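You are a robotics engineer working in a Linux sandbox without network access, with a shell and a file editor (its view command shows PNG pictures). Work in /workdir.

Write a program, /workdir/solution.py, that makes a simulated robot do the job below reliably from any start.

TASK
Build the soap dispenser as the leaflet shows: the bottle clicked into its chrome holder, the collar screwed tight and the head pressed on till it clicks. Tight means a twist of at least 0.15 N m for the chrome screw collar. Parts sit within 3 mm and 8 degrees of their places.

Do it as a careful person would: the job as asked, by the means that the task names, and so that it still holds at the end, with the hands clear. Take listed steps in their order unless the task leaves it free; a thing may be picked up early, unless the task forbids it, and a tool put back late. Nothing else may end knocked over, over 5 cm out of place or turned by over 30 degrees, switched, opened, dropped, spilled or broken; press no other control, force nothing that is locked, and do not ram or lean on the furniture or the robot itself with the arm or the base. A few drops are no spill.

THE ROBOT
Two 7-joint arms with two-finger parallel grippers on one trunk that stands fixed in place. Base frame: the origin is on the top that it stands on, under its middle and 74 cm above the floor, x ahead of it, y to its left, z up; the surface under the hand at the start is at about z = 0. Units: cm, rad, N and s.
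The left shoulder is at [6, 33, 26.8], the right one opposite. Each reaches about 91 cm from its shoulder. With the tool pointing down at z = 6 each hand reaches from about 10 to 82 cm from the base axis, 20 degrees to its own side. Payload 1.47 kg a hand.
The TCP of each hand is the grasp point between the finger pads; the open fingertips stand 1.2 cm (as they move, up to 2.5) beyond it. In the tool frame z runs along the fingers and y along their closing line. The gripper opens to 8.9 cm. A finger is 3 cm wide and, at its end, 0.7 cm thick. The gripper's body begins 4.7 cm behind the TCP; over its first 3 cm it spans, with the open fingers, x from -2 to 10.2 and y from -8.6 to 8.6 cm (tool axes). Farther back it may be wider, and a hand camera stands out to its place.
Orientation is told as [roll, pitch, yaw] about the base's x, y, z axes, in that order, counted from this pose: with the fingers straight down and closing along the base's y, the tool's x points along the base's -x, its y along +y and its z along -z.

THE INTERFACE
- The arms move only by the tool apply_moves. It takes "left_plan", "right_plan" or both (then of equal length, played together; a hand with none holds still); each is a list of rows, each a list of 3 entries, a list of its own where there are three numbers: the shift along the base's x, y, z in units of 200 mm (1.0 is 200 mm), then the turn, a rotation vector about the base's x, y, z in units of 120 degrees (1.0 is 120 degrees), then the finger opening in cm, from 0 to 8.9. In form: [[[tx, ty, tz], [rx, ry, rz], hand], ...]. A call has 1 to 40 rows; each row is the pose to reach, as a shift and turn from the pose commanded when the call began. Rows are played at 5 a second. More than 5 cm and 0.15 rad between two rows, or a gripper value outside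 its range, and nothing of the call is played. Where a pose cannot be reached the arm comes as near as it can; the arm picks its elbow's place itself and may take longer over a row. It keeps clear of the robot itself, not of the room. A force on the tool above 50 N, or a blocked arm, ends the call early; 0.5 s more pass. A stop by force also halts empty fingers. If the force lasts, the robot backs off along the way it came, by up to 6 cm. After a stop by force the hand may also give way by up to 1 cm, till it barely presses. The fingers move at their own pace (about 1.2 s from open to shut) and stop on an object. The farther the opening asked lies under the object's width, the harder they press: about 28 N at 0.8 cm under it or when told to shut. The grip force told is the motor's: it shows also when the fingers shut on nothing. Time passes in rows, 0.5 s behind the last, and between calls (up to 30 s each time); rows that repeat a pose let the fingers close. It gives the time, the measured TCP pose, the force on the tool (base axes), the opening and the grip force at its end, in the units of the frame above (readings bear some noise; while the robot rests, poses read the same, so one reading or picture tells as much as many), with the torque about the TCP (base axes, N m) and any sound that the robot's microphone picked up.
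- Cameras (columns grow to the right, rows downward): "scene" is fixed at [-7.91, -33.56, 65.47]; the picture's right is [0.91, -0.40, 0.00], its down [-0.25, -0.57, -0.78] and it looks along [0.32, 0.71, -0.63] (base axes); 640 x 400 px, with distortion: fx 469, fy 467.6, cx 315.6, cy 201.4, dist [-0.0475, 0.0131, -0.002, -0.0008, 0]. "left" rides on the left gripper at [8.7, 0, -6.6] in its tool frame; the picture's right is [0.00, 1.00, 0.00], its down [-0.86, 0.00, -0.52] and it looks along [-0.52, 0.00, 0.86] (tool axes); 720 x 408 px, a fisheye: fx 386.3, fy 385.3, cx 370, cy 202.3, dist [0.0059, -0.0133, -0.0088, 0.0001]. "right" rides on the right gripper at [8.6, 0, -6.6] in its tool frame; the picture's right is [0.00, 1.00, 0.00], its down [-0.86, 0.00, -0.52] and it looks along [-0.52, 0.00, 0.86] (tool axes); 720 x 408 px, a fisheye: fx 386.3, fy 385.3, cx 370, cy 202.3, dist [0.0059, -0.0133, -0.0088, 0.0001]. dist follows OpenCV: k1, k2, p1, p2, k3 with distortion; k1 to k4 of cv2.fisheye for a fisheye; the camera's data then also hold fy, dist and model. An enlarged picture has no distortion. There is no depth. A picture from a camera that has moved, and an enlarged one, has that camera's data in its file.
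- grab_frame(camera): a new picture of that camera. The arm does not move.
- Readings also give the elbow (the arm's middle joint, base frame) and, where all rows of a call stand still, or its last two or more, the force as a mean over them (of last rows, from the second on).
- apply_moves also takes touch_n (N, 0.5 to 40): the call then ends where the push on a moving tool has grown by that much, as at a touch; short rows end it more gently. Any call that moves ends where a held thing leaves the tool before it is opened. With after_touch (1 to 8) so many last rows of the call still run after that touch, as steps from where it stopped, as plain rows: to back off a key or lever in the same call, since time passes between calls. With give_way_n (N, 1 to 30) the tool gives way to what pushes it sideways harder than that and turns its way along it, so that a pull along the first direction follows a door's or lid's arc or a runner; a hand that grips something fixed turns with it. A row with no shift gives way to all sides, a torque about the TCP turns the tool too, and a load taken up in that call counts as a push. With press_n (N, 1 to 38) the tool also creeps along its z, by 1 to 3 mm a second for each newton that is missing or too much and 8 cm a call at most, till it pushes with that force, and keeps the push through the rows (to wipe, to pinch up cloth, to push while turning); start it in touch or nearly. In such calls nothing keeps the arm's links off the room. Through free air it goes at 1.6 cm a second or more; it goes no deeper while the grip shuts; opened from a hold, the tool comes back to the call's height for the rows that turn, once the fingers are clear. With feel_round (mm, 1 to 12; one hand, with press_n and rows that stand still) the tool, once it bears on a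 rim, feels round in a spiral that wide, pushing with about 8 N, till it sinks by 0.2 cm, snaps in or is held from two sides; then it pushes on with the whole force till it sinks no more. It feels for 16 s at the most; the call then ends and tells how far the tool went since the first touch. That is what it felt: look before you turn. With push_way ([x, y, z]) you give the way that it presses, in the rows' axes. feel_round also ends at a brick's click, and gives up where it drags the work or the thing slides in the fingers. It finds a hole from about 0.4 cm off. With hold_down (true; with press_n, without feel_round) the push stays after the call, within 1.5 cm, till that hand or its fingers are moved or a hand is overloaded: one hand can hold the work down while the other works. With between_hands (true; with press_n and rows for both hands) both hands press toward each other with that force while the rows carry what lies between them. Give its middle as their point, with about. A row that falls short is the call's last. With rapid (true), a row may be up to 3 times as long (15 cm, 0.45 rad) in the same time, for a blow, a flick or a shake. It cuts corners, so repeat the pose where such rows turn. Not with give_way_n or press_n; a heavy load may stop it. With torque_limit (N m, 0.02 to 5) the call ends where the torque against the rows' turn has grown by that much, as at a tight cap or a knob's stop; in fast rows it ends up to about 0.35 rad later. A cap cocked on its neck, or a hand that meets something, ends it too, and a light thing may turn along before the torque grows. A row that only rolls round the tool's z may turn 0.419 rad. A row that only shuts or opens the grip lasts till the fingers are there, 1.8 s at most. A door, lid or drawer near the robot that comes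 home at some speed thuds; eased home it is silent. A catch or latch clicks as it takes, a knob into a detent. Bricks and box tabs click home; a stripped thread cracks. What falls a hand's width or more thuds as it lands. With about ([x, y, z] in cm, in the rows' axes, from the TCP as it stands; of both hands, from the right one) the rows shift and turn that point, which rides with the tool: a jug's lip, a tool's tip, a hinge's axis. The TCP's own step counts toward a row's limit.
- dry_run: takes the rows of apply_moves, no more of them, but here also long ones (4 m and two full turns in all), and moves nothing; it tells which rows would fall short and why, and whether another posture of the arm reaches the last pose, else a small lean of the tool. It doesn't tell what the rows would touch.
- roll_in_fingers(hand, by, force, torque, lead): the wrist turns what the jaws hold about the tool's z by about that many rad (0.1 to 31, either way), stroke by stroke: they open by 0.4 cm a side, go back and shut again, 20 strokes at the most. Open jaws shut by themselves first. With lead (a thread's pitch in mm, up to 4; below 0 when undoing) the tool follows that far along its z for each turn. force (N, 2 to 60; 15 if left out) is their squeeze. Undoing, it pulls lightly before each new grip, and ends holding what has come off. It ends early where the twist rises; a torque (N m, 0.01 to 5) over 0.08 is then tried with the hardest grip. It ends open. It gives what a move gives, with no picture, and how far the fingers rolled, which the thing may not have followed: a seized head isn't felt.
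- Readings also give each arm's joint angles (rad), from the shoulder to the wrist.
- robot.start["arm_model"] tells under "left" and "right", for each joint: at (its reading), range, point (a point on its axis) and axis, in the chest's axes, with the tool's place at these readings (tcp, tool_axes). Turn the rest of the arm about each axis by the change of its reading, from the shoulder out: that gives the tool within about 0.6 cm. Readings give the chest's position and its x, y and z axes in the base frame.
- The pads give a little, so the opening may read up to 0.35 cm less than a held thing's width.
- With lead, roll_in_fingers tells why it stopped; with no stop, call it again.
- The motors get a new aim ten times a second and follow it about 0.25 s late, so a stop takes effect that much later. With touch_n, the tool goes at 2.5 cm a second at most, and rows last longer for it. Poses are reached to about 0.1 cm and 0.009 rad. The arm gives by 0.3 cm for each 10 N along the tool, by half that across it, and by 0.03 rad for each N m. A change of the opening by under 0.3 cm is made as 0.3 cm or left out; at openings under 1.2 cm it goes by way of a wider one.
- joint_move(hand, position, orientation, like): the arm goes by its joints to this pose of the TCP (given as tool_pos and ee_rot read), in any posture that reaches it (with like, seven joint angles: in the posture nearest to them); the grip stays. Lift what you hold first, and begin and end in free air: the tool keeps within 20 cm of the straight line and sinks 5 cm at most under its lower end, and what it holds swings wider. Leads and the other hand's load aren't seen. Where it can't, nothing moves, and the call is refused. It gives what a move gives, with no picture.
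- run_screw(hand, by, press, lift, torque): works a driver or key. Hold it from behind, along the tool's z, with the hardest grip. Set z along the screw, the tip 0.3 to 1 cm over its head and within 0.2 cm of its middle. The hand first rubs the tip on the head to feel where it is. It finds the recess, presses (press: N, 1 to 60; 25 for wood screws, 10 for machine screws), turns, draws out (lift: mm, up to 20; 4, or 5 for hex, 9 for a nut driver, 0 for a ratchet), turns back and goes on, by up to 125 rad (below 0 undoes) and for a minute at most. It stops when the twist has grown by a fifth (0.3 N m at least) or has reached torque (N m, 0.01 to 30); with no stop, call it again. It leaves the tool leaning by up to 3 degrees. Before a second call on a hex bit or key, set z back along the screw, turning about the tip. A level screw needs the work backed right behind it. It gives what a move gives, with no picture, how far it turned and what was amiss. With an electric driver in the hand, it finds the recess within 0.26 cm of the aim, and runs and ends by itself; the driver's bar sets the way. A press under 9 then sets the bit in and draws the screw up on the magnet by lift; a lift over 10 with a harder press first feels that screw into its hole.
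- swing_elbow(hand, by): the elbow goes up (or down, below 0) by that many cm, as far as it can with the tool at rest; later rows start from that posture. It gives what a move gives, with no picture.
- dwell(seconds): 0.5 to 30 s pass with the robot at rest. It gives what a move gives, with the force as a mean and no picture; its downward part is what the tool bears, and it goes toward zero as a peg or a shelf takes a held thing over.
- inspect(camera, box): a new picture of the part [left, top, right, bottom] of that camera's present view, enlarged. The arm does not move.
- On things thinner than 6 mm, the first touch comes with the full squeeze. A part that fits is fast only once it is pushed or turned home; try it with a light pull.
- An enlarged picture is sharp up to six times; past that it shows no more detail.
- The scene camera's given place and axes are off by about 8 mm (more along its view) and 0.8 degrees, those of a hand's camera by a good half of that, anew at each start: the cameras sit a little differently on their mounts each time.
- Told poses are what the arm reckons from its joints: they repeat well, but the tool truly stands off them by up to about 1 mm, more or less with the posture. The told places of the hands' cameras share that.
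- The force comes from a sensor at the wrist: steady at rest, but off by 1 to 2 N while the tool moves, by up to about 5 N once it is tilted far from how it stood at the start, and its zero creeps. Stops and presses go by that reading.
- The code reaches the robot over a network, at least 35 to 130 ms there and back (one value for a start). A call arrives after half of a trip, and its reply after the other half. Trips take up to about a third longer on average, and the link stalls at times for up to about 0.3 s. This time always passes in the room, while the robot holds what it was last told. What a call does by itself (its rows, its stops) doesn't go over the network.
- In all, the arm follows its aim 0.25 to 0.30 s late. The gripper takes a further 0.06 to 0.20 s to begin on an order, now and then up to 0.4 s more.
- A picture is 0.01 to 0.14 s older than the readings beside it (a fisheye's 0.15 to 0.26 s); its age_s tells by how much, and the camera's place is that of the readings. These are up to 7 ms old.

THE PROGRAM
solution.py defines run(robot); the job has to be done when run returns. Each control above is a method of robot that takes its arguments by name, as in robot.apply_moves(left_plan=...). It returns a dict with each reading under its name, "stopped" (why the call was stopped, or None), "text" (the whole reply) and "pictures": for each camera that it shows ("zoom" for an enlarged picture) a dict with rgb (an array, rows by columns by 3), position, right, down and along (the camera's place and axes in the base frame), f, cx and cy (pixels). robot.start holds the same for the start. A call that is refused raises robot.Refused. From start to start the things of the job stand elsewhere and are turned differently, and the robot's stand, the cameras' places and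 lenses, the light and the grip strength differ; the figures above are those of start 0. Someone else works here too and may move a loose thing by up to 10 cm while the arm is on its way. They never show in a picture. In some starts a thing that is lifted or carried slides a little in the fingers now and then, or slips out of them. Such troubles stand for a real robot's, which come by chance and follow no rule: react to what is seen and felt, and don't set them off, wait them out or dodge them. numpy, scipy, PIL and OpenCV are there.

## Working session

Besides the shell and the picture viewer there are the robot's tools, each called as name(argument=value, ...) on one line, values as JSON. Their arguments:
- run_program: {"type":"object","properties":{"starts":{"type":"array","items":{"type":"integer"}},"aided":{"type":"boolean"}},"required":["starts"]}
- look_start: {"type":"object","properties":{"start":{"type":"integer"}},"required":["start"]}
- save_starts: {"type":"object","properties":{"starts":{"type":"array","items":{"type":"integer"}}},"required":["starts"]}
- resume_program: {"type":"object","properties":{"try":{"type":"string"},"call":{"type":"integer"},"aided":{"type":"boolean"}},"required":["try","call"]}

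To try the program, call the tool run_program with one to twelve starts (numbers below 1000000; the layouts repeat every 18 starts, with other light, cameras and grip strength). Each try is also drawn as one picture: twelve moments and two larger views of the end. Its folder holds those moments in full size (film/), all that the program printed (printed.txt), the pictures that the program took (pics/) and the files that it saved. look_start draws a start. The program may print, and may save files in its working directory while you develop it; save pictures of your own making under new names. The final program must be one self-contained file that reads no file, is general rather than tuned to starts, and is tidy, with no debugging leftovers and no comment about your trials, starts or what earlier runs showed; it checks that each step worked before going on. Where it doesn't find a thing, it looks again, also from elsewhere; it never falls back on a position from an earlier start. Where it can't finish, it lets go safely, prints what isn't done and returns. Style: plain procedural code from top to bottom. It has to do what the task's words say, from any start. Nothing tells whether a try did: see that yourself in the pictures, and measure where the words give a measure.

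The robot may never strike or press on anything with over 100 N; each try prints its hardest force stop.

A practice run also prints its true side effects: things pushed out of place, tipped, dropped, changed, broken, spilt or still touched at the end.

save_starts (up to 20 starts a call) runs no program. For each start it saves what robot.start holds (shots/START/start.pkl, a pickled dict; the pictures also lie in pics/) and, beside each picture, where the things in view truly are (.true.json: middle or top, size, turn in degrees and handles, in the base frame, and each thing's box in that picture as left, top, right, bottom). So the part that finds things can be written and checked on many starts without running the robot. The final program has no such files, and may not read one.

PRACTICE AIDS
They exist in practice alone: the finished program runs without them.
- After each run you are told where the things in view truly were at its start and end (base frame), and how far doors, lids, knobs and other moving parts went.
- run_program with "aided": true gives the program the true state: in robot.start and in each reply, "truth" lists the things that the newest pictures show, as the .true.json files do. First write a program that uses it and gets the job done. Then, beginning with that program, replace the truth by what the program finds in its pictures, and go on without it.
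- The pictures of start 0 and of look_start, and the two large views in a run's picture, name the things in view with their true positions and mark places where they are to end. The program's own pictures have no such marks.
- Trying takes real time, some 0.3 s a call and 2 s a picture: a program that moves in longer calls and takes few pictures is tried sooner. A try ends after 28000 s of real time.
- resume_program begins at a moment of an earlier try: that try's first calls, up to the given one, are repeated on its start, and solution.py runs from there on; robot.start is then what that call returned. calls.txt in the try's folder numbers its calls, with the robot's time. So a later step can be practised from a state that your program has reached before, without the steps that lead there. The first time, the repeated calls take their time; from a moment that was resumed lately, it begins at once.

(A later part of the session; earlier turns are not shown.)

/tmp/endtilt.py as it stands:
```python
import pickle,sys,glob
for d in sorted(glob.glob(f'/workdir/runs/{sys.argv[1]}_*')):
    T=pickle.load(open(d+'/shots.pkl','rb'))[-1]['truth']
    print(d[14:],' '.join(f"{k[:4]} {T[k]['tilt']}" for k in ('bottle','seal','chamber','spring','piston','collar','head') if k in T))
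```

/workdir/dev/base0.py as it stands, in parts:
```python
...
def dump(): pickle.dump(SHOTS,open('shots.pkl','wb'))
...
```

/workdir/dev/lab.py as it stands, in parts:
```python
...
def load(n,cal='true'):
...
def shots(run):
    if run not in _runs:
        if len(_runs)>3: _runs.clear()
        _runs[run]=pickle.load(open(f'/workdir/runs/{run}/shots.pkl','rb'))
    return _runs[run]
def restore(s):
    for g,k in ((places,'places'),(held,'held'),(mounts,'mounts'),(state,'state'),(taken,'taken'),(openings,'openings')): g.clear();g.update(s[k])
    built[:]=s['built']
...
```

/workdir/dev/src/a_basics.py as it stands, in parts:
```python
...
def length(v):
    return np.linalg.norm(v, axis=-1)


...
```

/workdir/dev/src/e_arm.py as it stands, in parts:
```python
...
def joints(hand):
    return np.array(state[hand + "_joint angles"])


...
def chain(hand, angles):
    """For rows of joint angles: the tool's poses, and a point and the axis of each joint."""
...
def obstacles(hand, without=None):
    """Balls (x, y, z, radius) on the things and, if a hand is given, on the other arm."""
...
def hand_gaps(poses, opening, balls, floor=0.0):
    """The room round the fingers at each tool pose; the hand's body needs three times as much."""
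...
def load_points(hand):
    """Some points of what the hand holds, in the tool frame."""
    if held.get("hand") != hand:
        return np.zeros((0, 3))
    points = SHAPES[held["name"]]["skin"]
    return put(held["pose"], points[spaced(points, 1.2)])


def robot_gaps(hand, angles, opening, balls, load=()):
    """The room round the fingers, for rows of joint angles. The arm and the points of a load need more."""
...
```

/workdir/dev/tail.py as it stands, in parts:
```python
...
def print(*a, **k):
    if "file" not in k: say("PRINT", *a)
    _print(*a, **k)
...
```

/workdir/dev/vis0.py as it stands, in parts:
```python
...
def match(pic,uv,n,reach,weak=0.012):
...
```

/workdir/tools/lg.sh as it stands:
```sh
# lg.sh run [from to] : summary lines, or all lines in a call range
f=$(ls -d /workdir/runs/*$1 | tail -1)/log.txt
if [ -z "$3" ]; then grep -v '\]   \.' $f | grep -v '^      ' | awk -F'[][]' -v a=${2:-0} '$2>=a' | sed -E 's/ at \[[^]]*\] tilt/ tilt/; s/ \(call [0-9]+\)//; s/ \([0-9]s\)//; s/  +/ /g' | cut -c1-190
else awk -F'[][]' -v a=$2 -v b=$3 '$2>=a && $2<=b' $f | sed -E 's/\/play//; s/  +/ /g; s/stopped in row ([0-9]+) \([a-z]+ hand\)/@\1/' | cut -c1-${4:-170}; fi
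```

```bash
cd /workdir; grep -B8 "stopped short" runs/044_start83/log.txt | grep -v dry | sed -E 's/\/play//; s/  +/ /g' | cut -c1-215; grep "plan_grasp head" runs/044_start83/log.txt; echo; n=$(grep "collar DONE" runs/044_start102/log.txt | awk -F'[][]' '{print $2}'); bash tools/lg.sh 044_start102 $n | tail -9; grep -h MOVED runs/044*/log.txt | cut -c1-120; python /tmp/endtilt.py 044
```

```text
[554] . close_in/travel/swing l [20.04, -8.96, 23.89] F [0.9, -0.2, 0.2] Mz 0.01 o 4.13 0.1 
[555] . close_in/travel/swing l [17.12, -15.4, 12.72] F [0.5, 0.0, 0.5] Mz 0.01 o 4.13 0.2 
[558] . glide/move l [23.19, -17.34, 12.66] F [0.8, -0.3, -0.1] Mz 0.03 o 4.13 0.0 
[559] find_near score 0.48 head at [ 18.75 -15.63 1.4 ] tilt 0.0 | TRUE [18.8, -15.6, 1.4] tilt 0 yaw 85.0 (call 559) err [-0.05 -0.03 -0. ] (2s)
[560] . glide/move l [17.04, -15.46, 12.75] F [0.4, -0.1, 0.0] Mz 0.01 o 4.13 0.1 
[561] . close_in/move l [17.15, -15.58, 6.99] F [1.0, -0.1, 0.0] Mz 0.03 o 4.13 0.0 {'touch_n': 5} 
[562] . close_in/move l [17.16, -15.55, 6.87] F [0.7, -0.2, 0.0] Mz 0.03 o 4.13 0.1 {'touch_n': 5} 
[563] . close_in/move l [17.16, -15.56, 6.88] F [0.7, -0.4, 0.4] Mz 0.03 o 4.13 0.1 {'touch_n': 5} 
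[563] PRINT Mishap: the hand has stopped short of the head
--
[587] . close_in/travel/swing l [15.92, -15.74, 18.01] F [0.9, -0.3, 0.3] Mz 0.02 o 4.13 0.0 
[588] . close_in/travel/swing l [15.92, -15.69, 12.37] F [0.9, -0.2, 0.0] Mz 0.01 o 4.13 0.0 
[591] . glide/move l [13.85, -13.7, 12.39] F [0.9, -0.2, 0.1] Mz 0.0 o 4.13 0.2 
[592] find_near score 0.48 head at [ 18.71 -15.71 1.4 ] tilt 0.0 | TRUE [18.8, -15.6, 1.4] tilt 0 yaw 85.0 (call 592) err [-0.09 -0.11 -0. ] (2s)
[593] . glide/move l [16.01, -15.8, 12.45] F [0.8, -0.2, 0.0] Mz 0.01 o 4.13 0.0 
[594] . close_in/move l [15.88, -15.75, 6.62] F [0.9, -0.3, 0.3] Mz 0.01 o 4.13 0.1 {'touch_n': 5} 
[595] . close_in/move l [15.83, -15.75, 5.73] F [0.8, -0.2, 0.4] Mz 0.01 o 4.13 0.0 {'touch_n': 5} 
[596] . close_in/move l [15.83, -15.76, 5.75] F [0.9, -0.3, 0.3] Mz 0.01 o 4.13 0.0 {'touch_n': 5} 
[596] PRINT Mishap: the hand has stopped short of the head
[57] plan_grasp head goalz 16.9 left pitch 10 width 3.12 merit 1.55 at [ 15.91 -15.59   4.41] way [0. 0. 8.] (39s)
[552] plan_grasp head goalz 16.9 left pitch -10 width 3.12 merit 1.53 at [ 17.1  -15.39   4.72] way [0. 0. 8.] (39s)
[585] plan_grasp head goalz 16.9 left pitch 10 width 3.12 merit 1.44 at [ 15.93 -15.69   4.41] way [0. 0. 8.] (40s)
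[618] plan_grasp head goalz 16.9 left pitch 30 width 3.12 merit 1.05 at [ 17.54 -16.12   4.6 ] way [0. 0. 8.] (38s)

[703] lower head True bottom [19.83 -9.18 17.47]
[725] nozzle_turn 0.6 yaw -87.1
[725] see_on_dispenser score [-0.06 -0.06] head tilt 3.4 | TRUE [18.3, -9.1, 17.8] tilt 2 yaw -85.0 err [-0.16 0. -0.11]
[732] press_on top 19.31 clicks 2 pops 1
[739] nozzle_turn 0.0 yaw -86.1
[739] see_on_dispenser score [-0.06 -0.07] head tilt 2.3 | TRUE [18.3, -9.1, 17.8] tilt 1 yaw -85.0 err [-0.13 0.05 -0.2 ]
[739] build_in ===== head DONE t=936.0 real=1894 clicks 2 pops 1 (39s)
[741] PRINT The dispenser is built.
[741] END cpu 204 real 1898
[68] MOVED bottle [12.4, 10.8, 2.9] -> [12.0, 17.5, 2.9] since call 67
[69] MOVED bottle [12.0, 17.5, 2.9] -> [12.0, 18.9, 2.9] since call 68
[395] MOVED spring [36.1, 12.9, 1.3] -> [29.2, 14.1, 1.3] since call 394
[410] MOVED spring [15.8, -31.1, 1.3] -> [16.8, -36.4, 1.3] since call 409
044_start102 bott 0 seal 0 cham 0 spri 0 pist 0 coll 0 head 1
044_start74 bott 0 seal 0 cham 0 spri 0 pist 0 coll 0 head 0
044_start75 bott 0 seal 0 cham 0 spri 0 pist 0 coll 0 head 4
044_start78 bott 0 seal 0 cham 0 spri 0 pist 0 coll 0 head 1
044_start79 bott 0 seal 0 cham 0 spri 0 pist 0 coll 0 head 0
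044_start82 bott 0 seal 0 cham 0 spri 0 pist 0 coll 0 head 0
044_start83 bott 0 seal 0 cham 0 spri 0 pist 0 coll 0 head 2
044_start85 bott 0 seal 0 cham 0 spri 0 pist 0 coll 0 head 3
044_start86 bott 0 seal 0 cham 0 spri 0 pist 0 coll 0 head 1
044_start87 bott 0 seal 0 cham 0 spri 0 pist 0 coll 0 head 0
044_start89 bott 0 seal 0 cham 0 spri 0 pist 0 coll 0 head 1
```

```bash
cd /workdir; for r in 040 041 042 043; do python /tmp/endtilt.py $r | awk '{printf "%s:%s ", substr($1,10), $NF}'; echo; done; grep -h "press_on top \(18\|19\|20\)" runs/04[0-4]*/log.txt | awk '{print $4"/"$6}' | sort | tr '\n' ' '; n=$(grep "lower head" runs/044_start75/log.txt | tail -1 | awk -F'[][]' '{print $2}'); echo; bash tools/lg.sh 044_start75 $((n-3)) $((n+40)) 175
```

```text
18:0 19:0 20:1 22:0 24:0 
37:0 38:1 39:2 41:5 43:4 45:1 46:3 49:4 50:0 51:0 52:0 
33:0 51:3 52:0 54:1 55:0 56:1 58:0 61:0 65:2 66:1 70:0 
33:1 69:3 70:3 72:1 73:2 76:1 77:2 80:0 81:1 84:0 88:1 
19.11/2 19.11/2 19.12/2 19.12/2 19.13/2 19.14/2 19.15/2 19.15/2 19.15/2 19.16/2 19.16/2 19.16/2 19.17/2 19.17/2 19.18/2 19.18/2 19.18/2 19.18/2 19.18/2 19.19/2 19.19/2 19.19/2 19.19/2 19.19/2 19.19/2 19.20/2 19.20/2 19.20/2 19.21/2 19.21/2 19.21/2 19.22/2 19.24/2 19.25/2 19.25/2 19.27/2 19.27/2 19.27/2 19.27/2 19.28/2 19.28/2 19.29/2 19.29/2 19.29/2 19.30/2 19.30/2 19.31/2 19.31/2 19.32/2 19.34/2 
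[608] . lower/press l [20.17, -19.64, 21.29] F [0.1, 1.0, 0.1] Mz 0.0 o 3.08 27.4 
[609] . lower/move l [20.22, -19.63, 21.88] F [-0.2, 1.3, -0.7] Mz 0.01 o 3.08 27.7 
[610] . lower/move l [20.16, -18.92, 21.73] F [0.1, 1.3, -0.6] Mz 0.01 o 3.08 27.6 {'touch_n': 4} 
[611] . lower/move l [20.19, -19.0, 21.17] F [-0.1, 1.5, 0.0] Mz 0.02 o 3.08 27.9 {'touch_n': 2.5} @8: TOUCH as w 
[611] lower head True bottom [ 20.07 -19. 17.3 ] (0s)
[612] . leave_in/press l [20.2, -19.04, 21.16] F [-0.1, 1.8, 2.8] Mz 0.01 o 3.08 27.9 
[613] . leave_in/press l [20.18, -19.01, 21.12] F [0.0, 1.4, 4.4] Mz 0.01 o 3.08 28.0 
[614] . leave_in/press l [20.21, -19.05, 21.07] F [-0.5, 1.9, 6.3] Mz 0.0 o 3.08 27.5 
[615] . leave_in/press l [20.2, -19.06, 21.07] F [-0.7, 1.7, 9.1] Mz 0.0 o 3.08 28.2 
[616] . leave_in/press l [20.18, -19.06, 21.05] F [0.2, 1.8, 11.3] Mz -0.01 o 3.08 27.7 
[617] . leave_in/press l [20.16, -19.02, 21.02] F [-0.4, 1.4, 12.2] Mz 0.01 o 3.08 27.6 
[618] . leave_in/press l [20.19, -19.05, 20.83] F [-0.9, 1.7, 12.6] Mz 0.0 o 3.08 28.2 
[619] . leave_in/press l [20.2, -19.04, 20.8] F [-0.4, 1.8, 15.0] Mz 0.0 o 3.08 28.4 
[620] . leave_in/press l [20.22, -19.03, 20.75] F [-0.8, 1.2, 17.1] Mz 0.0 o 3.08 27.6 
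[621] . leave_in/press l [20.21, -19.04, 20.71] F [-0.3, 1.9, 20.0] Mz 0.01 o 3.08 27.6 
[622] . leave_in/press l [20.2, -19.07, 20.7] F [-0.4, 2.2, 21.4] Mz -0.01 o 3.08 28.2 
[623] . leave_in/press l [20.19, -19.05, 20.67] F [-0.2, 2.1, 23.7] Mz 0.01 o 3.08 27.8 
[624] . leave_in/press l [20.16, -18.9, 20.13] F [-0.2, 0.3, 18.9] Mz 0.01 o 3.08 27.7 HEARD snap
[625] . leave_in/press l [20.16, -18.92, 20.18] F [-0.4, -1.0, -0.1] Mz 0.02 o 3.08 27.9 
[626] . let_go/grip l [20.12, -18.87, 20.16] F [0.3, 1.3, -0.6] Mz 0.01 o 3.64 0.0 
[627] . let_go/grip l [20.12, -18.87, 20.15] F [0.1, 1.1, -0.5] Mz 0.01 o 4.12 0.0 
[628] . glide/move l [20.25, -18.95, 25.24] F [0.2, 1.1, -0.7] Mz 0.01 o 4.12 0.1 
[629] . go/grip l [20.23, -18.96, 25.23] F [-0.1, 1.3, -0.6] Mz 0.01 o 1.32 0.0 
[631] . go_to_any/travel/swing l [19.9, -18.95, 26.48] F [0.0, 1.1, -0.8] Mz 0.01 o 1.32 0.1 
[634] . glide/move l [15.88, -12.93, 26.52] F [-0.2, 1.1, -0.3] Mz 0.02 o 1.32 0.1 
[635] nozzle_turn 0.0 yaw -92.0 (0s)
[635] see_on_dispenser score [-0.02 -0.02] head at [ 18.2 -19.02 17.64] tilt 1.8 | TRUE [18.2, -19.0, 17.8] tilt 4 yaw -91.0 (call 635) err [ 0. -0.02 -0.16] (0s)
[636] . glide/move l [20.09, -18.94, 26.49] F [0.0, 1.0, -0.7] Mz 0.01 o 1.32 0.0 
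[637] . come_down/move l [20.03, -19.02, 23.26] F [0.2, 1.0, -0.2] Mz 0.01 o 1.32 0.0 {'touch_n': 4} 
[638] . come_down/move l [20.05, -18.91, 22.67] F [0.0, 1.2, -0.7] Mz 0.02 o 1.32 0.1 {'touch_n': 4} 
[639] . come_down/move l [19.99, -18.99, 22.26] F [0.0, 1.2, -0.6] Mz 0.01 o 1.32 0.0 {'touch_n': 4} 
[640] . press_on/move l [20.04, -19.04, 21.8] F [0.0, 1.2, 0.5] Mz 0.0 o 1.32 0.1 {'touch_n': 3} @8: TOUCH as w 
[641] . press_on/press l [20.03, -19.01, 21.8] F [-0.1, 1.1, -0.1] Mz 0.01 o 1.32 0.0 
[642] . glide/move l [20.05, -18.96, 26.61] F [-0.1, 1.0, -0.5] Mz 0.0 o 1.32 0.0 
[642] press_on top 19.27 clicks 2 pops 2 (0s)
[643] . go/grip l [20.03, -18.96, 26.48] F [0.1, 0.9, -0.6] Mz 0.01 o 4.24 0.0 
[645] . go_to_any/travel/swing l [19.89, -18.89, 26.46] F [-0.1, 1.2, -0.6] Mz 0.01 o 4.24 0.1 
[648] . glide/move l [13.83, -18.92, 26.49] F [-0.1, 1.5, -0.4] Mz 0.01 o 4.24 0.1 
[649] nozzle_turn 0.0 yaw -92.6 (0s)
[649] see_on_dispenser score [-0. -0.] head at [ 18.25 -18.98 17.6 ] tilt 4.9 | TRUE [18.2, -19.1, 17.8] tilt 4 yaw -91.0 (call 649) err [ 0.05 0.12 -0.2 ] (1s)
[649] build_in ===== head DONE t=826.1 real=1658 clicks 2 pops 2 (21s)
[650] . glide/move l [19.98, -18.9, 26.56] F [0.2, 1.0, -0.5] Mz 0.01 o 4.24 0.0 
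[651] . park/travel/swing l [31.97, 17.17, 42.03] F [-0.2, 1.1, -0.3] Mz 0.01 o 4.24 0.1 Traceback (most recent call last):
  File "/tmp/endtilt.py", line 3, in <module>
    T=pickle.load(open(d+'/shots.pkl','rb'))[-1]['truth']
                  ~~~~^^^^^^^^^^^^^^^^^^^^^
FileNotFoundError: [Errno 2] No such file or directory: '/workdir/runs/040_start25/shots.pkl'
```

```bash
cd /workdir; cat > /tmp/h4.py <<'EOF'
import glob,pickle,re
for f in sorted(glob.glob('/workdir/runs/04[1-4]_start*/shots.pkl')):
    log=open(f.replace('shots.pkl','log.txt')).read()
    if 'is built' not in log: continue
    T=pickle.load(open(f,'rb'))[-1]['truth'];h,p=T['head'],T['piston']
    tops=re.findall(r'press_on top (1[789]\.\d+)',log)
    print(f.split('/')[-2][9:],h['centre'][2],'t',h['tilt'],'y',int(h['yaw']),'d',round(h['centre'][0]-p['centre'][0],1),round(h['centre'][1]-p['centre'][1],1),'rel',round(float(tops[-1])-float(tops[0]),2),len(tops),end=' | ')
print(h)
EOF
python /tmp/h4.py
```

```text
37 17.8 t 0 y -91 d -1.7 0.0 rel 1.69 2 | 38 17.8 t 1 y -90 d -1.7 0.0 rel 1.79 2 | 39 17.8 t 2 y -91 d -1.7 0.0 rel 1.85 2 | 41 17.8 t 5 y -91 d -1.7 0.1 rel 1.82 2 | 43 17.8 t 4 y -88 d -1.6 -0.1 rel 1.87 2 | 45 17.8 t 1 y -89 d -1.7 0.0 rel 1.82 2 | 46 17.9 t 3 y -90 d -1.7 0.0 rel 1.9 2 | 49 17.9 t 4 y -91 d -1.6 0.0 rel 1.88 2 | 50 17.8 t 0 y -91 d -1.7 0.0 rel 1.66 2 | 51 17.9 t 3 y -91 d -1.6 0.1 rel 1.87 2 | 52 17.8 t 0 y -91 d -1.7 0.0 rel 1.78 2 | 54 17.8 t 1 y -89 d -1.7 -0.1 rel 1.71 2 | 55 17.8 t 0 y -91 d -1.6 0.1 rel 1.79 2 | 56 17.9 t 1 y -90 d -1.7 0.0 rel 1.91 2 | 58 17.8 t 0 y -89 d -1.6 0.0 rel 1.81 2 | 61 17.8 t 0 y -90 d -1.7 0.0 rel 1.78 2 | 65 17.9 t 2 y -90 d -1.6 0.0 rel 1.87 2 | 66 17.8 t 1 y -91 d -1.6 0.0 rel 1.84 2 | 33 17.8 t 1 y -90 d -1.7 0.0 rel 1.8 2 | 69 17.8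 t 3 y -90 d -1.6 -0.1 rel 1.91 2 | 70 17.8 t 3 y -90 d -1.6 0.0 rel 1.88 2 | 72 17.9 t 1 y -89 d -1.6 0.0 rel 1.9 2 | 73 17.8 t 2 y -90 d -1.7 0.1 rel 1.82 2 | 76 17.7 t 1 y -90 d -1.7 0.0 rel 1.66 2 | 77 17.8 t 2 y -90 d -1.7 -0.1 rel 1.83 2 | 80 17.8 t 0 y -90 d -1.6 0.0 rel 1.81 2 | 81 17.8 t 1 y -91 d -1.7 0.1 rel 1.83 2 | 88 17.8 t 1 y -92 d -1.6 0.1 rel 1.75 2 | 102 17.8 t 1 y -85 d -1.7 -0.1 rel 1.88 2 | 74 17.8 t 0 y -91 d -1.6 0.1 rel 1.82 2 | 75 17.8 t 4 y -91 d -1.7 -0.1 rel 1.9 2 | 78 17.8 t 1 y -91 d -1.6 0.0 rel 1.8 2 | 79 17.8 t 0 y -91 d -1.7 0.0 rel 1.82 2 | 82 17.8 t 0 y -90 d -1.7 0.0 rel 1.85 2 | 83 17.9 t 2 y -90 d -1.6 0.0 rel 1.87 2 | 85 17.8 t 3 y -90 d -1.7 0.0 rel 1.89 2 | 86 17.8 t 1 y -91 d -1.7 0.0 rel 1.81 2 | 87 17.8 t 0 y -89 d -1.6 0.0 rel 1.8 2 | 89 17.8 t 1 y -91 d -1.7 0.0 rel 1.82 3 | {'name': 'chrome pump head', 'centre': [28.3, 11.0, 17.8], 'size': [3.1, 6.5, 2.8], 'yaw': -91.0, 'tilt': 1, 'foot_top_z': [16.3, 19.2], 'n': 639}
```

View /workdir/runs/044_start75/film.png

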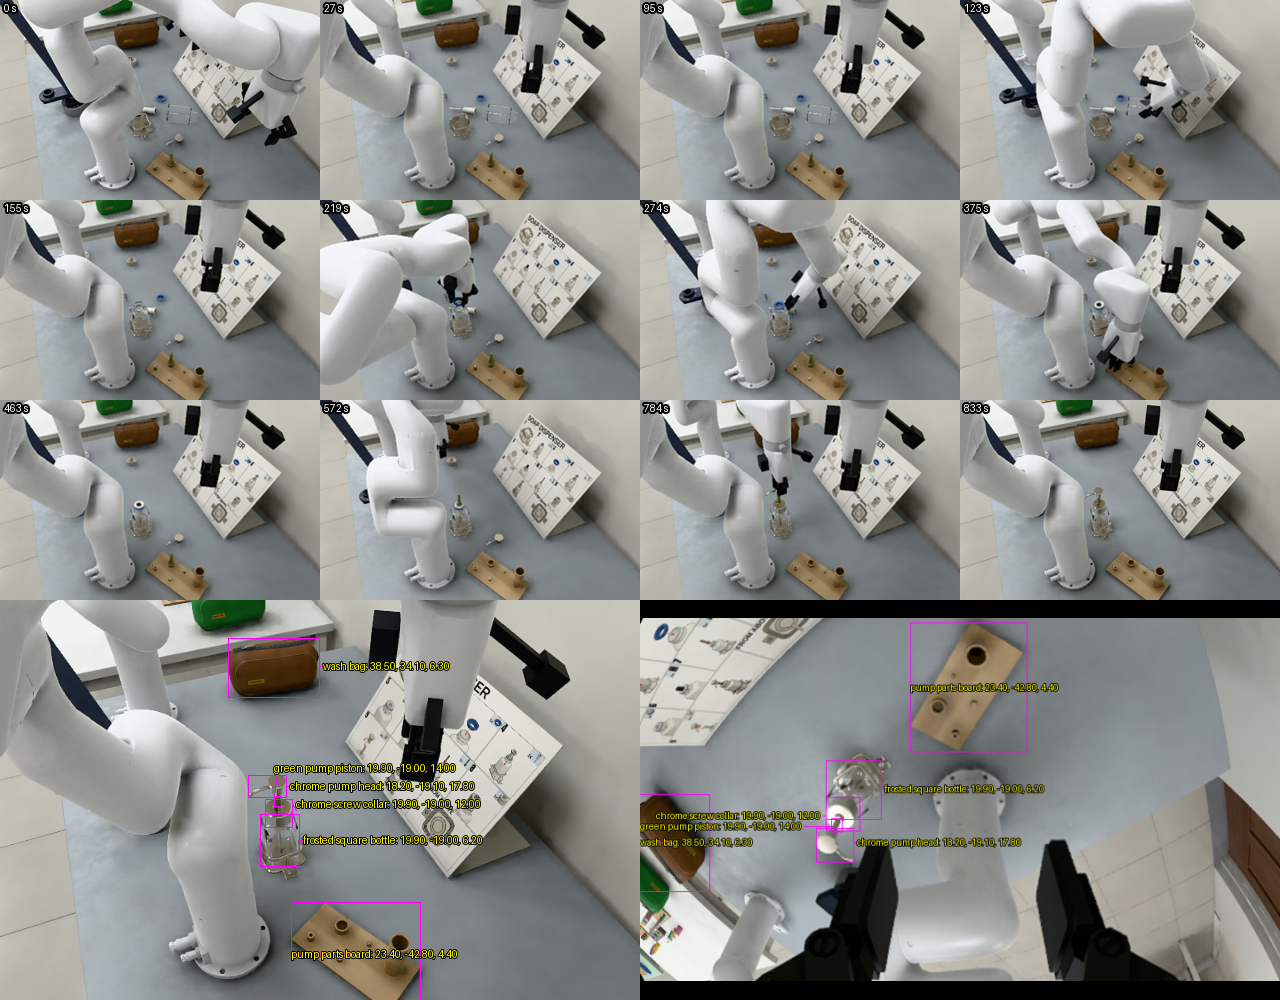

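```bash
cd /workdir; show(){ n=$(grep "lower head" runs/$1/log.txt | tail -1 | awk -F'[][]' '{print $2}'); echo "== $1"; awk -F'[][]' -v a=$n '$2>=a' runs/$1/log.txt | grep "leave_in/press\|press_on" | sed -E 's/.*(leave_in|press_on)\/[a-z/]* . \[[^,]*, [^,]*, ([^]]*)\] F \[[^,]*, [^,]*, ([^]]*)\].*o [0-9.]+ [0-9.]+ *(\{.*\})?[^H]*(HEARD.*)?.*/\2:\3\5/' | tr '\n' ' '; echo; }; grep -l "press_on top 19.3" runs/04[1-4]*/log.txt | cut -d/ -f2 | head -4 | while read r; do show $r; done; show 041_start50; show 043_start76; show 041_start37; show 042_start54
```

```text
== 041_start41
21.64:3.2 21.62:4.1 21.6:7.9 21.57:9.7 21.56:12.6 21.48:13.3 21.45:17.0 21.43:18.4 21.11:16.8 21.11:20.6 21.08:22.9 21.01:24.2 20.99:26.2 20.49:22.1HEARD snap 20.56:0.0 21.85:0.8 21.83:3.3 21.84:0.8 [754] press_on top 19.31 clicks 2 pops 1 (0s) 
== 042_start56
21.06:2.9 21.05:4.3 21.0:6.6 20.8:6.0 20.79:8.9 20.73:11.0 20.67:12.7 20.62:15.3 20.3:13.2HEARD snap 20.32:0.4 21.86:0.3 21.84:2.5 21.81:5.0 21.83:0.6 [774] press_on top 19.30 clicks 2 pops 0 (0s) 
== 044_start102
21.26:4.2 21.24:5.5 21.22:8.8 21.11:8.9 20.96:11.4 20.92:13.1 20.88:15.4 20.84:18.4 20.66:18.6HEARD snap 20.64:22.7 20.25:18.7HEARD snap 20.28:1.1 21.81:1.3 21.84:1.1 [732] press_on top 19.31 clicks 2 pops 1 (0s) 
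== 044_start89
21.15:3.2 21.14:6.3 21.13:10.1 21.09:11.7 21.08:16.2 20.69:12.6 20.56:14.5 20.38:14.5HEARD snap 20.39:1.5 21.92:0.9 21.91:3.8 21.87:6.7 21.87:8.5 21.86:11.7 21.8:14.2 21.87:1.1 [617] press_on top 19.34 clicks 2 pops 3 (0s) 21.87:1.0 21.84:3.9 21.82:6.8 21.85:2.4 [632] press_on top 19.32 clicks 2 pops 3 (0s) 
== 041_start50
21.17:3.1 21.14:4.6 21.01:5.9 20.99:7.6 20.93:10.3 20.86:13.1 20.81:15.0 20.67:15.8 20.62:18.6 20.2:14.9HEARD snap 20.22:0.0 21.67:-0.3 21.67:-0.3 [669] press_on top 19.14 clicks 2 pops 0 (0s) 
== 043_start76
21.27:3.5 21.25:5.2 21.17:7.7 21.08:10.2 20.97:11.9 20.9:14.4 20.81:16.1 20.78:18.1 20.73:21.4 20.68:23.7 20.52:24.3 20.47:25.3 20.15:24.3 20.01:25.4 19.78:25.2 19.79:0.2 22.03:0.5 21.99:3.6 21.94:6.8 21.89:8.5 21.82:11.9 21.81:14.3 21.8:17.9 21.62:18.1HEARD snap 21.66:2.6 [740] press_on top 19.13 clicks 2 pops 1 (0s) 
== 041_start37
21.15:3.8 21.12:5.0 21.09:8.7 21.05:11.6 20.98:14.5 20.69:12.9 20.67:16.2 20.65:18.8 20.62:20.3 20.59:23.4 20.11:19.9HEARD snap 20.15:0.8 21.65:1.0 21.65:0.8 [842] press_on top 19.12 clicks 2 pops 0 (0s) 
== 042_start54
21.14:4.2 21.08:6.9 21.07:11.0 21.06:12.7 20.77:12.5 20.73:13.9 20.67:18.2 20.26:13.4HEARD snap 20.28:0.8 21.72:-0.8 21.72:-1.1 [795] press_on top 19.19 clicks 2 pops 1 (0s) 
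```

```bash
cd /workdir; grep -h "HEARD.*pop" runs/04[1-4]*/log.txt | awk '{print $3}' | sort | uniq -c | sort -rn; echo; grep -h "head DONE" runs/04[1-4]*/log.txt | sed -E 's/.*pops ([0-9]+).*/\1/' | sort | uniq -c | tr '\n' ' '; echo; grep -h "HEARD" runs/04[1-4]*/log.txt | sed 's/.*HEARD//' | sort | uniq -c; for r in 044_start89 044_start102 044_start75; do echo == $r; grep -B1 -A1 "HEARD" runs/$r/log.txt | tail -n +5 | sed -E 's/\/play//; s/  +/ /g' | cut -c1-150 | head -n -3; done
```

```text
     40 screw_collar/grip/play
     28 turn_on/roll/play
      4 lower/move/play
      2 leave_in/press/play
      1 lower/press/play
      1 carry/travel/swing

      8 0      16 1      11 2       4 3 
     76  pop
    159  snap
      2  thud
== 044_start89
[503] . screw_collar/grip l [29.97, 10.78, 13.81] F [0.1, -0.1, 0.2] Mz 0.0 o 4.51 27.1 
[504] . turn_on/roll l [29.99, 10.98, 13.62] F [2.1, 0.2, 3.3] Mz 0.03 o 4.51 27.9 {'press_n': 4, 'torque_limit': 0.1} HEARD pop
[505] . screw_collar/grip l [29.97, 11.01, 13.62] F [-0.2, -0.5, 0.0] Mz 0.0 o 5.63 0.0 HEARD snap
[506] . roll_to/roll l [29.95, 10.95, 13.55] F [0.3, -0.2, 0.4] Mz 0.0 o 5.63 0.1 
--
[522] . screw_collar/move l [29.99, 10.9, 13.63] F [0.3, -0.2, 0.3] Mz 0.01 o 5.63 0.0 
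[523] . screw_collar/grip l [29.93, 10.81, 13.69] F [0.3, -0.6, 0.7] Mz 0.0 o 4.48 27.2 HEARD pop
[524] . screw_collar/grip l [29.93, 10.81, 13.68] F [-0.1, -0.4, 0.2] Mz 0.01 o 5.6 0.1 HEARD snap
[525] . roll_to/roll l [29.93, 10.81, 13.68] F [-0.3, -0.5, 0.3] Mz 0.01 o 5.6 0.1 
--
[527] . screw_collar/grip l [29.91, 10.81, 13.82] F [-1.0, 0.5, 3.0] Mz 0.0 o 4.48 27.5 
[528] . turn_on/roll l [29.9, 10.9, 13.81] F [1.0, -0.3, 0.8] Mz -0.03 o 4.51 26.9 {'press_n': 4, 'torque_limit': 0.1} stopped in row 6 (left hand): t
[529] . turn_on/roll l [29.89, 10.88, 13.81] F [0.1, -0.5, 0.7] Mz 0.01 o 4.51 27.7 
--
[535] . turn_on/roll l [29.94, 10.89, 13.81] F [1.5, 0.2, 0.2] Mz 0.49 o 4.51 27.7 
[536] . screw_collar/grip l [29.91, 10.88, 13.79] F [0.2, -0.4, 0.4] Mz 0.0 o 5.6 0.0 HEARD snap
[537] . roll_to/roll l [29.92, 10.85, 13.8] F [0.1, -0.5, 0.0] Mz 0.01 o 5.6 0.1 
--
== 044_start102
[550] . lower/press r [19.95, -9.03, 14.27] F [1.6, 2.0, 0.1] Mz 0.01 o 4.51 28.1 
[551] . lower/move r [19.94, -9.16, 14.82] F [-0.3, 0.2, -0.1] Mz 0.02 o 4.51 27.6 HEARD pop
[552] . lower/move r [19.94, -9.0, 14.62] F [0.3, -0.3, 0.7] Mz 0.02 o 4.51 27.2 {'touch_n': 4} HEARD snap
[553] . lower/move r [19.97, -9.02, 14.57] F [-0.3, -0.1, 0.0] Mz 0.02 o 4.51 27.4 {'touch_n': 2.5} stopped in row 3 (right hand): TOUCH as 
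--
[589] . screw_collar/move l [19.74, -9.17, 13.7] F [0.6, 0.1, 0.4] Mz 0.0 o 5.59 0.0 
[590] . screw_collar/grip l [19.75, -9.15, 13.72] F [1.3, -0.4, 2.9] Mz 0.0 o 4.51 27.1 HEARD pop
[591] . screw_collar/grip l [19.72, -9.14, 13.61] F [0.8, 0.4, 0.3] Mz 0.0 o 5.64 0.1 HEARD snap
[592] . roll_to/roll l [19.72, -9.14, 13.61] F [0.6, 0.4, 0.2] Mz 0.0 o 5.64 0.1 
--
[594] . screw_collar/grip l [19.77, -9.12, 13.72] F [0.5, 0.7, 0.5] Mz 0.0 o 4.51 26.9 
[595] . turn_on/roll l [19.97, -9.08, 13.55] F [1.6, 0.3, 4.0] Mz 0.03 o 4.51 26.9 {'press_n': 4, 'torque_limit': 0.1} HEARD pop
[596] . screw_collar/grip l [19.91, -9.0, 13.36] F [0.7, 0.3, 0.1] Mz 0.0 o 5.64 0.0 HEARD snap
[597] . roll_to/roll l [19.88, -9.04, 13.34] F [0.6, 0.3, 0.1] Mz 0.01 o 5.64 0.0 
--
[614] . screw_collar/grip l [19.9, -9.13, 13.71] F [0.2, 1.2, 0.3] Mz 0.02 o 4.51 27.6 
[615] . turn_on/roll l [19.89, -9.1, 13.69] F [0.9, 0.9, 1.1] Mz -0.29 o 4.56 27.6 {'press_n': 4, 'torque_limit': 0.1} stopped in row 6 (left hand): t
[616] . turn_on/roll l [19.92, -9.11, 13.69] F [0.7, 0.5, 0.4] Mz 0.02 o 4.56 27.6 
--
[645] . press_on/press l [19.83, -9.09, 15.36] F [1.5, 1.9, 18.6] Mz 0.02 o 2.59 1.4 
[646] . press_on/press l [19.85, -9.09, 15.36] F [0.2, 2.7, 22.3] Mz 0.03 o 2.65 1.9 HEARD snap
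[647] . press_on/press l [19.84, -9.14, 15.39] F [0.4, 0.5, 1.0] Mz 0.01 o 2.57 0.4 
--
[676] . dry left hand would fall short: row 1 (row 1: the arm would meet the other arm; short by 12.7 cm and 2.042 rad; another posture of the arm rea
[677] . carry/travel/swing l [20.17, -9.07, 25.33] F [0.5, 0.3, 0.2] Mz 0.01 o 3.05 28.2 HEARD pop
[680] . glide/move l [14.13, -11.04, 25.29] F [0.2, 0.1, 0.3] Mz 0.01 o 3.05 28.0 
--
[711] . leave_in/press l [20.43, -9.0, 20.84] F [0.2, 0.1, 18.4] Mz 0.01 o 3.05 28.0 
[712] . leave_in/press l [20.41, -9.02, 20.66] F [0.2, 1.4, 18.6] Mz 0.02 o 3.05 27.8 HEARD snap
== 044_start75
[513] . screw_collar/grip l [19.97, -19.04, 13.71] F [0.0, 1.0, -0.3] Mz 0.03 o 4.56 23.4 
[514] . turn_on/roll l [20.0, -19.0, 13.57] F [0.5, 0.8, 2.7] Mz 0.03 o 4.56 24.5 {'press_n': 4, 'torque_limit': 0.1} HEARD pop
[515] . screw_collar/grip l [19.87, -18.94, 13.36] F [0.1, 0.9, -0.3] Mz 0.01 o 5.56 0.1 HEARD snap
[516] . roll_to/roll l [19.9, -18.94, 13.34] F [0.3, 1.1, -0.7] Mz 0.0 o 5.56 0.0 
--
[537] . screw_collar/move l [20.02, -18.97, 13.77] F [-0.5, 1.2, -0.6] Mz 0.02 o 5.56 0.0 
[538] . screw_collar/grip l [19.98, -18.96, 13.77] F [0.0, 0.9, -0.3] Mz 0.01 o 4.56 22.7 HEARD pop
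[539] . screw_collar/grip l [19.98, -18.96, 13.76] F [-0.1, 1.1, -0.5] Mz 0.01 o 5.56 0.0 HEARD snap
[540] . roll_to/roll l [19.98, -18.96, 13.77] F [-0.3, 1.0, -0.7] Mz 0.01 o 5.56 0.1 
--
```

```bash
cd /workdir; cat > /tmp/c2.py <<'EOF'
import glob,re,numpy as np
np.set_printoptions(precision=1,suppress=True,linewidth=220)
pat=re.compile(r'\[(\d+)\]   \. (\S+) (\w) (\[.*?\]) F (\[.*?\]) Mz (\S+) o (\S+) (\S+)(.*)')
G={True:[],False:[]};seqs=[]
for f in sorted(glob.glob('/workdir/runs/04[1-4]_start*/log.txt')):
    txt=open(f).read();R=[pat.match(l) for l in txt.splitlines()];R=[r for r in R if r];seq='';k=0
    for a,b in zip(R,R[1:]):
        h=''.join(w[0].upper() for w in re.findall('snap|pop',b[9]))
        if b[2].startswith('screw_collar/grip'):
            if float(b[7])<5:
                d=np.subtract(eval(b[5]),eval(a[5]));G['P' in h].append((np.hypot(*d[:2]),d[2],k));k+=1;seq+=' g'+h
            else: seq+='o'+h
        elif b[2].startswith('turn_on'): seq+=('t' if 'press_n' in b[9] else '')+h
    m=re.search(r'press_on top (1[12]\.\d+)',txt)
    if seq: seqs.append(f"{f.split('/')[-2][9:]} {m[1]}{seq}")
for p in G:
    g=np.array(G[p]);print(p,len(g),'lat',np.percentile(g[:,0],[5,25,50,75,95]),'z',np.percentile(g[:,1],[5,25,50,75,95]),'k',np.bincount(g[:,2].astype(int)))
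print(' | '.join(seqs))
EOF
python /tmp/c2.py
```

```text
True 39 lat [0.1 0.3 0.4 0.6 1.4] z [-0.2  0.1  0.3  0.4  2.5] k [21  1  3  2  5  4  2  1]
False 211 lat [0.1 0.2 0.4 1.1 3.1] z [-0.1  0.1  0.3  0.5  2.4] k [18 38 36 37 34 26 10  3  3  3  3]
37 11.83 gPoS gto gPoS gto gtPoS gPo go go go gto gto | 38 11.87 gPoS gto gto gto gto gto gto | 39 11.89 gto gto gto gto gto | 41 11.92 gtPoS gto gto gto gto | 43 11.91 gto gto gto gto gto gto | 45 11.90 gPoS gto gto gto gto gtPoS | 46 11.91 gPoS gto gto gtPoS gto gto | 49 11.91 go go go go go go gto gto gto gto gto | 50 11.90 gto gto gto gto gto | 51 11.94 gPoS gtPoS gto gto gPoS gto gtoP | 52 11.88 gPoS gto gPoS gto gto gto gto | 54 11.91 gtPoS gto gto gto gto | 55 12.02 gPoS gto gto gPoS gto gto gPoS gto | 56 11.89 gtPoS gto gto gto gto gtPo | 58 11.94 gPoS gto gto gto gto gto | 61 11.89 gPoS gto gto gto gto gPoS gto | 65 11.86 gPoS gto gtPoS gto gto gtPo | 66 11.90 gPoS gto gto gto gto gto | 33 11.92 gPoS gtPoS gtPoS gto gto gto | 69 11.91 gto gtPoS gtPoS gto gto | 70 11.93 gPoS gto gto gto gto gto | 72 11.91 gtPoS gto gto gto gto gtPoS | 73 11.82 gPoS gto gto gto gPoS gto gPoS gPo go go gto | 76 11.90 gtPoS gto gto gto gto | 77 11.85 gto gtPoS gto gPoS gto gPoS gtPo | 80 11.89 gtPoS gto gto gto gPoS gto | 81 11.92 gPoS gto gto gto gto gto | 88 11.87 gPoS gto gto gto gto gto | 102 11.97 gPoS gtPoS gto gto gto gtPo | 74 11.88 gPoS gto gto gto gto gto | 75 11.89 gtPoS gto gto gto gto gPoS gto | 78 11.83 gPoS gto gto gto gPoS gto gto | 79 11.90 gPoS gto gto gto gto gto | 82 11.87 gto gto gto gto gtPoS | 83 11.93 gto gPoS gPoS gto gto gto gto | 85 11.91 gPoS gto gto gto gto gto | 86 11.90 gtPoS gto gto gto gto | 87 11.88 gtPoS gto gto gto gto | 89 12.00 gtPoS gto gto gto gPoS gtPoS
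```

```bash
cd /workdir; bash tools/lg.sh 044_start102 660 678 170 | grep -v dry; grep -E "^ *67[5-7]" runs/044_start102/calls.txt | cut -c1-400; grep "thud" runs/04[1-4]*/log.txt | cut -c1-200; cat > /tmp/t5.py <<'EOF'
exec(open('/workdir/dev/lab.py').read())
S=[s for s in shots('044_start102') if 670<s['n']<680];print([s['n'] for s in S])
a=[s for s in S if s['n']<677][-1];b=[s for s in S if s['n']>677][0]
restore(b);jb=joints('left');restore(a);ja=joints('left');print(ja,jb)
path=np.linspace(ja,jb,16);P=chain('left',path)[0];balls=obstacles('left')
print(np.c_[P[:,:3,3],P[:,:3,2],hand_gaps(P,3.1,balls),robot_gaps('left',path,3.1,balls,load_points('left'))].round(2))
EOF
python /tmp/t5.py
```

```text
[660] . close_in/travel/swing l [19.84, -9.08, 26.49] F [0.2, 0.4, 0.2] Mz 0.01 o 4.16 0.2 
[661] . close_in/travel/swing l [9.1, -13.45, 11.15] F [0.2, 0.3, 0.5] Mz 0.01 o 4.16 0.0 
[664] . glide/move l [11.19, -5.45, 11.16] F [0.3, 0.4, 0.4] Mz 0.01 o 4.16 0.1 
[665] find_near score 0.44 head at [10.53 -8.44 1.4 ] tilt 0.0 | TRUE [10.6, -8.5, 1.4] tilt 0 yaw 130.0 (call 665) err [-0.07 0.06 0. ] (2s)
[666] . glide/move l [9.29, -13.52, 11.17] F [0.3, 0.1, 0.6] Mz 0.01 o 4.16 0.0 
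[667] . close_in/move l [9.09, -10.72, 5.91] F [0.3, 0.3, 0.5] Mz 0.02 o 4.16 0.1 {'touch_n': 5} 
[668] . close_in/move l [9.16, -10.06, 4.67] F [0.3, 0.1, 0.5] Mz 0.01 o 4.16 0.1 {'touch_n': 5} 
[669] . close_in/move l [9.0, -9.83, 3.88] F [0.3, 0.0, 0.5] Mz 0.01 o 4.16 0.0 {'touch_n': 5} 
[670] close_in head True last score [0.44] (3s)
[671] . pick_up/grip l [8.97, -9.85, 4.02] F [0.5, 0.4, 0.9] Mz 0.01 o 3.08 27.3 
[672] note_load in tool [-0.29 -0. 2.49] head at [10.39 -8.54 1.55] tilt 0.5 | TRUE [10.5, -8.4, 1.4] tilt 0 yaw 130.0 (call 672) err [-0.11 -0.14 0.15] (0s)
[673] . pick_up/move l [9.15, -11.71, 7.59] F [0.5, 0.3, 0.3] Mz 0.01 o 3.08 28.0 {'touch_n': 10} 
[674] . glide/move l [9.2, -13.3, 11.18] F [0.3, 0.1, 0.3] Mz 0.01 o 3.08 27.9 
[675] nozzle_turn -0.6 yaw 129.8 (0s)
[675] measure_load scores [-0. -0.] in tool [-0.29 -0. 2.49] head at [ 10.63 -12. 8.71] tilt 0.4 | TRUE [10.7, -11.9, 8.6] tilt 0 yaw 130.0 (call 675) err [-0.07 -0.1 0.1
[677] . carry/travel/swing l [20.17, -9.07, 25.33] F [0.5, 0.3, 0.2] Mz 0.01 o 3.05 28.2 HEARD pop
675 873.0 s inspect
676 873.4 s dry_run
677 878.2 s joint_move
runs/043_start76/log.txt:[104]   . glide/move/play l [33.04, 3.71, 6.08] F [0.3, -0.3, 0.0] Mz -0.01 o 0.2 0.1  stopped in row 4 (left hand): the held thing left the tool; the commanded p HEARD thud
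runs/043_start88/log.txt:[268]   . carry/travel/swing r [27.83, 12.42, 37.68] F [-1.6, -0.4, 0.5] Mz -0.08 o 3.43 0.1  stopped (right hand): the held thing left the tool; the commanded pose is n HEARD
[672, 675, 678]
[ 1.374  0.147  0.133  2.224 -0.033  0.777 -0.642] [ 1.197 -0.101  0.049  2.08   0.002  1.162  1.517]
[[  9.11 -13.26  11.18   0.     0.01  -1.     1.2    0.13]
 [  9.96 -13.23  12.1    0.01   0.01  -1.     0.88   0.3 ]
 [ 10.79 -13.16  13.03   0.01   0.01  -1.     0.86   0.47]
 [ 11.61 -13.05  13.96   0.01   0.01  -1.     0.8    0.45]
 [ 12.41 -12.91  14.9    0.01   0.01  -1.     0.81   0.59]
 [ 13.21 -12.73  15.84   0.01   0.01  -1.     0.83   0.83]
 [ 13.98 -12.52  16.78   0.01   0.    -1.     1.11   0.89]
 [ 14.75 -12.27  17.73   0.01   0.    -1.     1.42   0.76]
 [ 15.49 -11.99  18.68   0.01   0.    -1.     1.73   0.74]
 [ 16.22 -11.67  19.63   0.01   0.    -1.     1.43   0.75]
 [ 16.93 -11.32  20.58   0.01   0.    -1.     1.13   0.65]
 [ 17.62 -10.93  21.53   0.01   0.    -1.     1.62   0.52]
 [ 18.28 -10.52  22.48   0.01   0.    -1.     3.     0.44]
 [ 18.93 -10.07  23.43   0.01   0.    -1.     3.     0.55]
 [ 19.55  -9.59  24.38   0.     0.    -1.     3.     0.77]
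 [ 20.15  -9.08  25.32   0.     0.    -1.     3.     1.01]]
```

```bash
cd /workdir; bash tools/lg.sh 044_start102 676 690 200 | grep -v "dry\|\] \. "; bash tools/lg.sh 044_start102 615 659 150 | grep -v "dry" | awk 'NR%2==0 || /HEARD|see_on|top/' ; python - <<'EOF'
import pickle
S=pickle.load(open('/workdir/runs/044_start102/shots.pkl','rb'))
print([(s['n'],s['truth']['bottle']['yaw'],s['truth']['bottle']['tilt'],s['truth']['bottle']['foot_top_z'][0],s['truth']['bottle']['n']) for s in S if s['n']>570][::2])
EOF
```

```text
[682] aim score [0.34] spot [19.84 -9.17 0. ] collar at [19.84 -9.17 12. ] tilt 0.0 | TRUE [20.0, -9.0, 12.1] tilt 0 yaw 92.0 (call 682) err [-0.16 -0.17 -0.1 ] (0s)
[683] nozzle_turn 0.0 yaw -89.2 (0s)
[683] measure_load scores [0. 0.] in tool [ 0.15 -0. 2.47] head at [18.79 -8.97 22.37] tilt 17.6 | TRUE [18.9, -9.1, 22.3] tilt 19 yaw -84.0 (call 683) err [-0.11 0.13 0.07] (0s)
[685] nozzle_turn 0.0 yaw -89.7 (0s)
[685] measure_load scores [0. 0.] in tool [ 0.15 -0. 2.47] head at [18.69 -9.02 22.39] tilt 17.6 | TRUE [18.8, -9.2, 22.3] tilt 19 yaw -85.0 (call 685) err [-0.11 0.18 0.09] (0s)
[616] . turn_on/roll l [19.92, -9.11, 13.69] F [0.7, 0.5, 0.4] Mz 0.02 o 4.56 27.6 
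[618] . turn_on/roll l [19.93, -9.11, 13.68] F [0.6, 0.0, 0.1] Mz 0.02 o 4.56 27.1 
[620] . turn_on/roll l [19.95, -9.16, 13.69] F [0.7, 0.0, 0.2] Mz 0.02 o 4.56 27.6 
[622] . turn_on/roll l [19.89, -9.07, 13.67] F [0.7, 0.2, 0.4] Mz 0.01 o 4.56 28.0 
[624] . turn_on/roll l [19.93, -9.07, 13.66] F [1.7, 1.4, 0.6] Mz 0.46 o 4.56 27.6 
[626] . roll_to/roll l [19.84, -9.12, 13.67] F [0.5, 0.5, 0.2] Mz 0.0 o 5.56 0.0 
[630] . glide/move l [17.88, -3.14, 23.85] F [0.6, 0.3, 0.2] Mz 0.01 o 5.56 0.1 
[631] see_on_dispenser score [0.27 0.38] collar at [19.91 -9.06 11.98] tilt 0.2 | TRUE [20.0, -9.0, 12.0] tilt 0 yaw 89.0 (call 631) err [-0.09 -0.06 
[631] build_in ===== collar DONE t=791.9 real=1595 clicks 0 pops 4 (10s)
[634] . go_to_any/travel/swing l [19.86, -9.21, 26.59] F [0.3, 0.5, 0.2] Mz 0.0 o 2.57 0.0 
[636] . come_down/move l [19.87, -9.13, 17.22] F [0.5, 0.1, 0.1] Mz 0.02 o 2.57 0.0 {'touch_n': 4} 
[638] . come_down/move l [19.9, -9.14, 16.25] F [0.4, 0.3, 0.2] Mz 0.02 o 2.57 0.1 {'touch_n': 4} 
[640] . press_on/press l [19.85, -9.12, 15.38] F [-0.3, 2.0, 4.0] Mz 0.04 o 2.57 0.2 
[642] . press_on/press l [19.85, -9.11, 15.37] F [-0.3, 1.6, 10.0] Mz 0.05 o 2.59 0.4 
[644] . press_on/press l [19.85, -9.1, 15.36] F [-0.1, 3.1, 16.4] Mz 0.03 o 2.59 1.6 
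[646] . press_on/press l [19.85, -9.09, 15.36] F [0.2, 2.7, 22.3] Mz 0.03 o 2.65 1.9 HEARD snap
[648] . glide/move l [19.83, -9.06, 26.56] F [0.5, 0.4, 0.0] Mz 0.01 o 2.57 0.0 
[648] press_on top 12.86 clicks 1 pops 4 (0s)
[649] . park/travel/swing l [25.91, 45.02, 45.07] F [0.3, 0.5, 0.2] Mz 0.01 o 2.57 0.1 
[659] . close_in/grip l [25.96, 44.99, 45.05] F [0.3, 0.3, 0.3] Mz 0.01 o 4.16 0.1 
[(571, 0.0, 0, 0.5, 571), (631, -4.0, 0, 0.5, 631), (665, -4.0, 0, 0.5, 665), (672, -4.0, 0, 0.5, 672), (678, 0.0, 0, 0.6, 678), (683, 0.0, 0, 0.6, 683), (688, 0.0, 0, 0.6, 688), (693, 0.0, 0, 0.6, 693), (725, 0.0, 0, 0.5, 725), (739, 0.0, 0, 0.5, 739)]
```

```bash
cd /workdir; cat > /tmp/j1.py <<'EOF'
exec(open('/workdir/dev/lab.py').read())
rows=[]
for f in sorted(glob.glob('/workdir/runs/04[34]_start*/shots.pkl')):
    run=f.split('/')[-2];C={}
    for l in open(f'/workdir/runs/{run}/calls.txt'):
        w=l.split()
        if w and w[0].isdigit(): C[int(w[0])]=(float(w[1]),w[3])
    S=shots(run)
    for a,b in zip(S,S[1:]):
        mv=[n for n in range(a['n'],b['n']) if C[n][1] in('joint_move','apply_moves')]
        if len(mv)==1 and C[mv[0]][1]=='joint_move' and a['hand']==b['hand']:
            h=a['hand'];restore(b);jb=joints(h);restore(a);ja=joints(h);n=mv[0]
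            P=chain(h,np.linspace(ja,jb,20))[0][:,:3,3]
            rows.append((C[n][0]-C[n-1][0],abs(jb-ja).max(),abs(jb-ja).argmax(),length(np.diff(P,axis=0)).sum(),int(run[9:]),n,*abs(jb-ja)))
R=np.array(rows);pickle.dump(R,open('/tmp/R.pkl','wb'));print(len(R))
R=R[np.argsort(R[:,1])];print(R[::max(1,len(R)//40),:6].round(2));print(R[(R[:,4]==102)&(R[:,5]==677),:6])
EOF
python /tmp/j1.py
```

```text
Traceback (most recent call last):
  File "/tmp/j1.py", line 10, in <module>
    mv=[n for n in range(a['n'],b['n']) if C[n][1] in('joint_move','apply_moves')]
                                           ~^^^
KeyError: 1010
```

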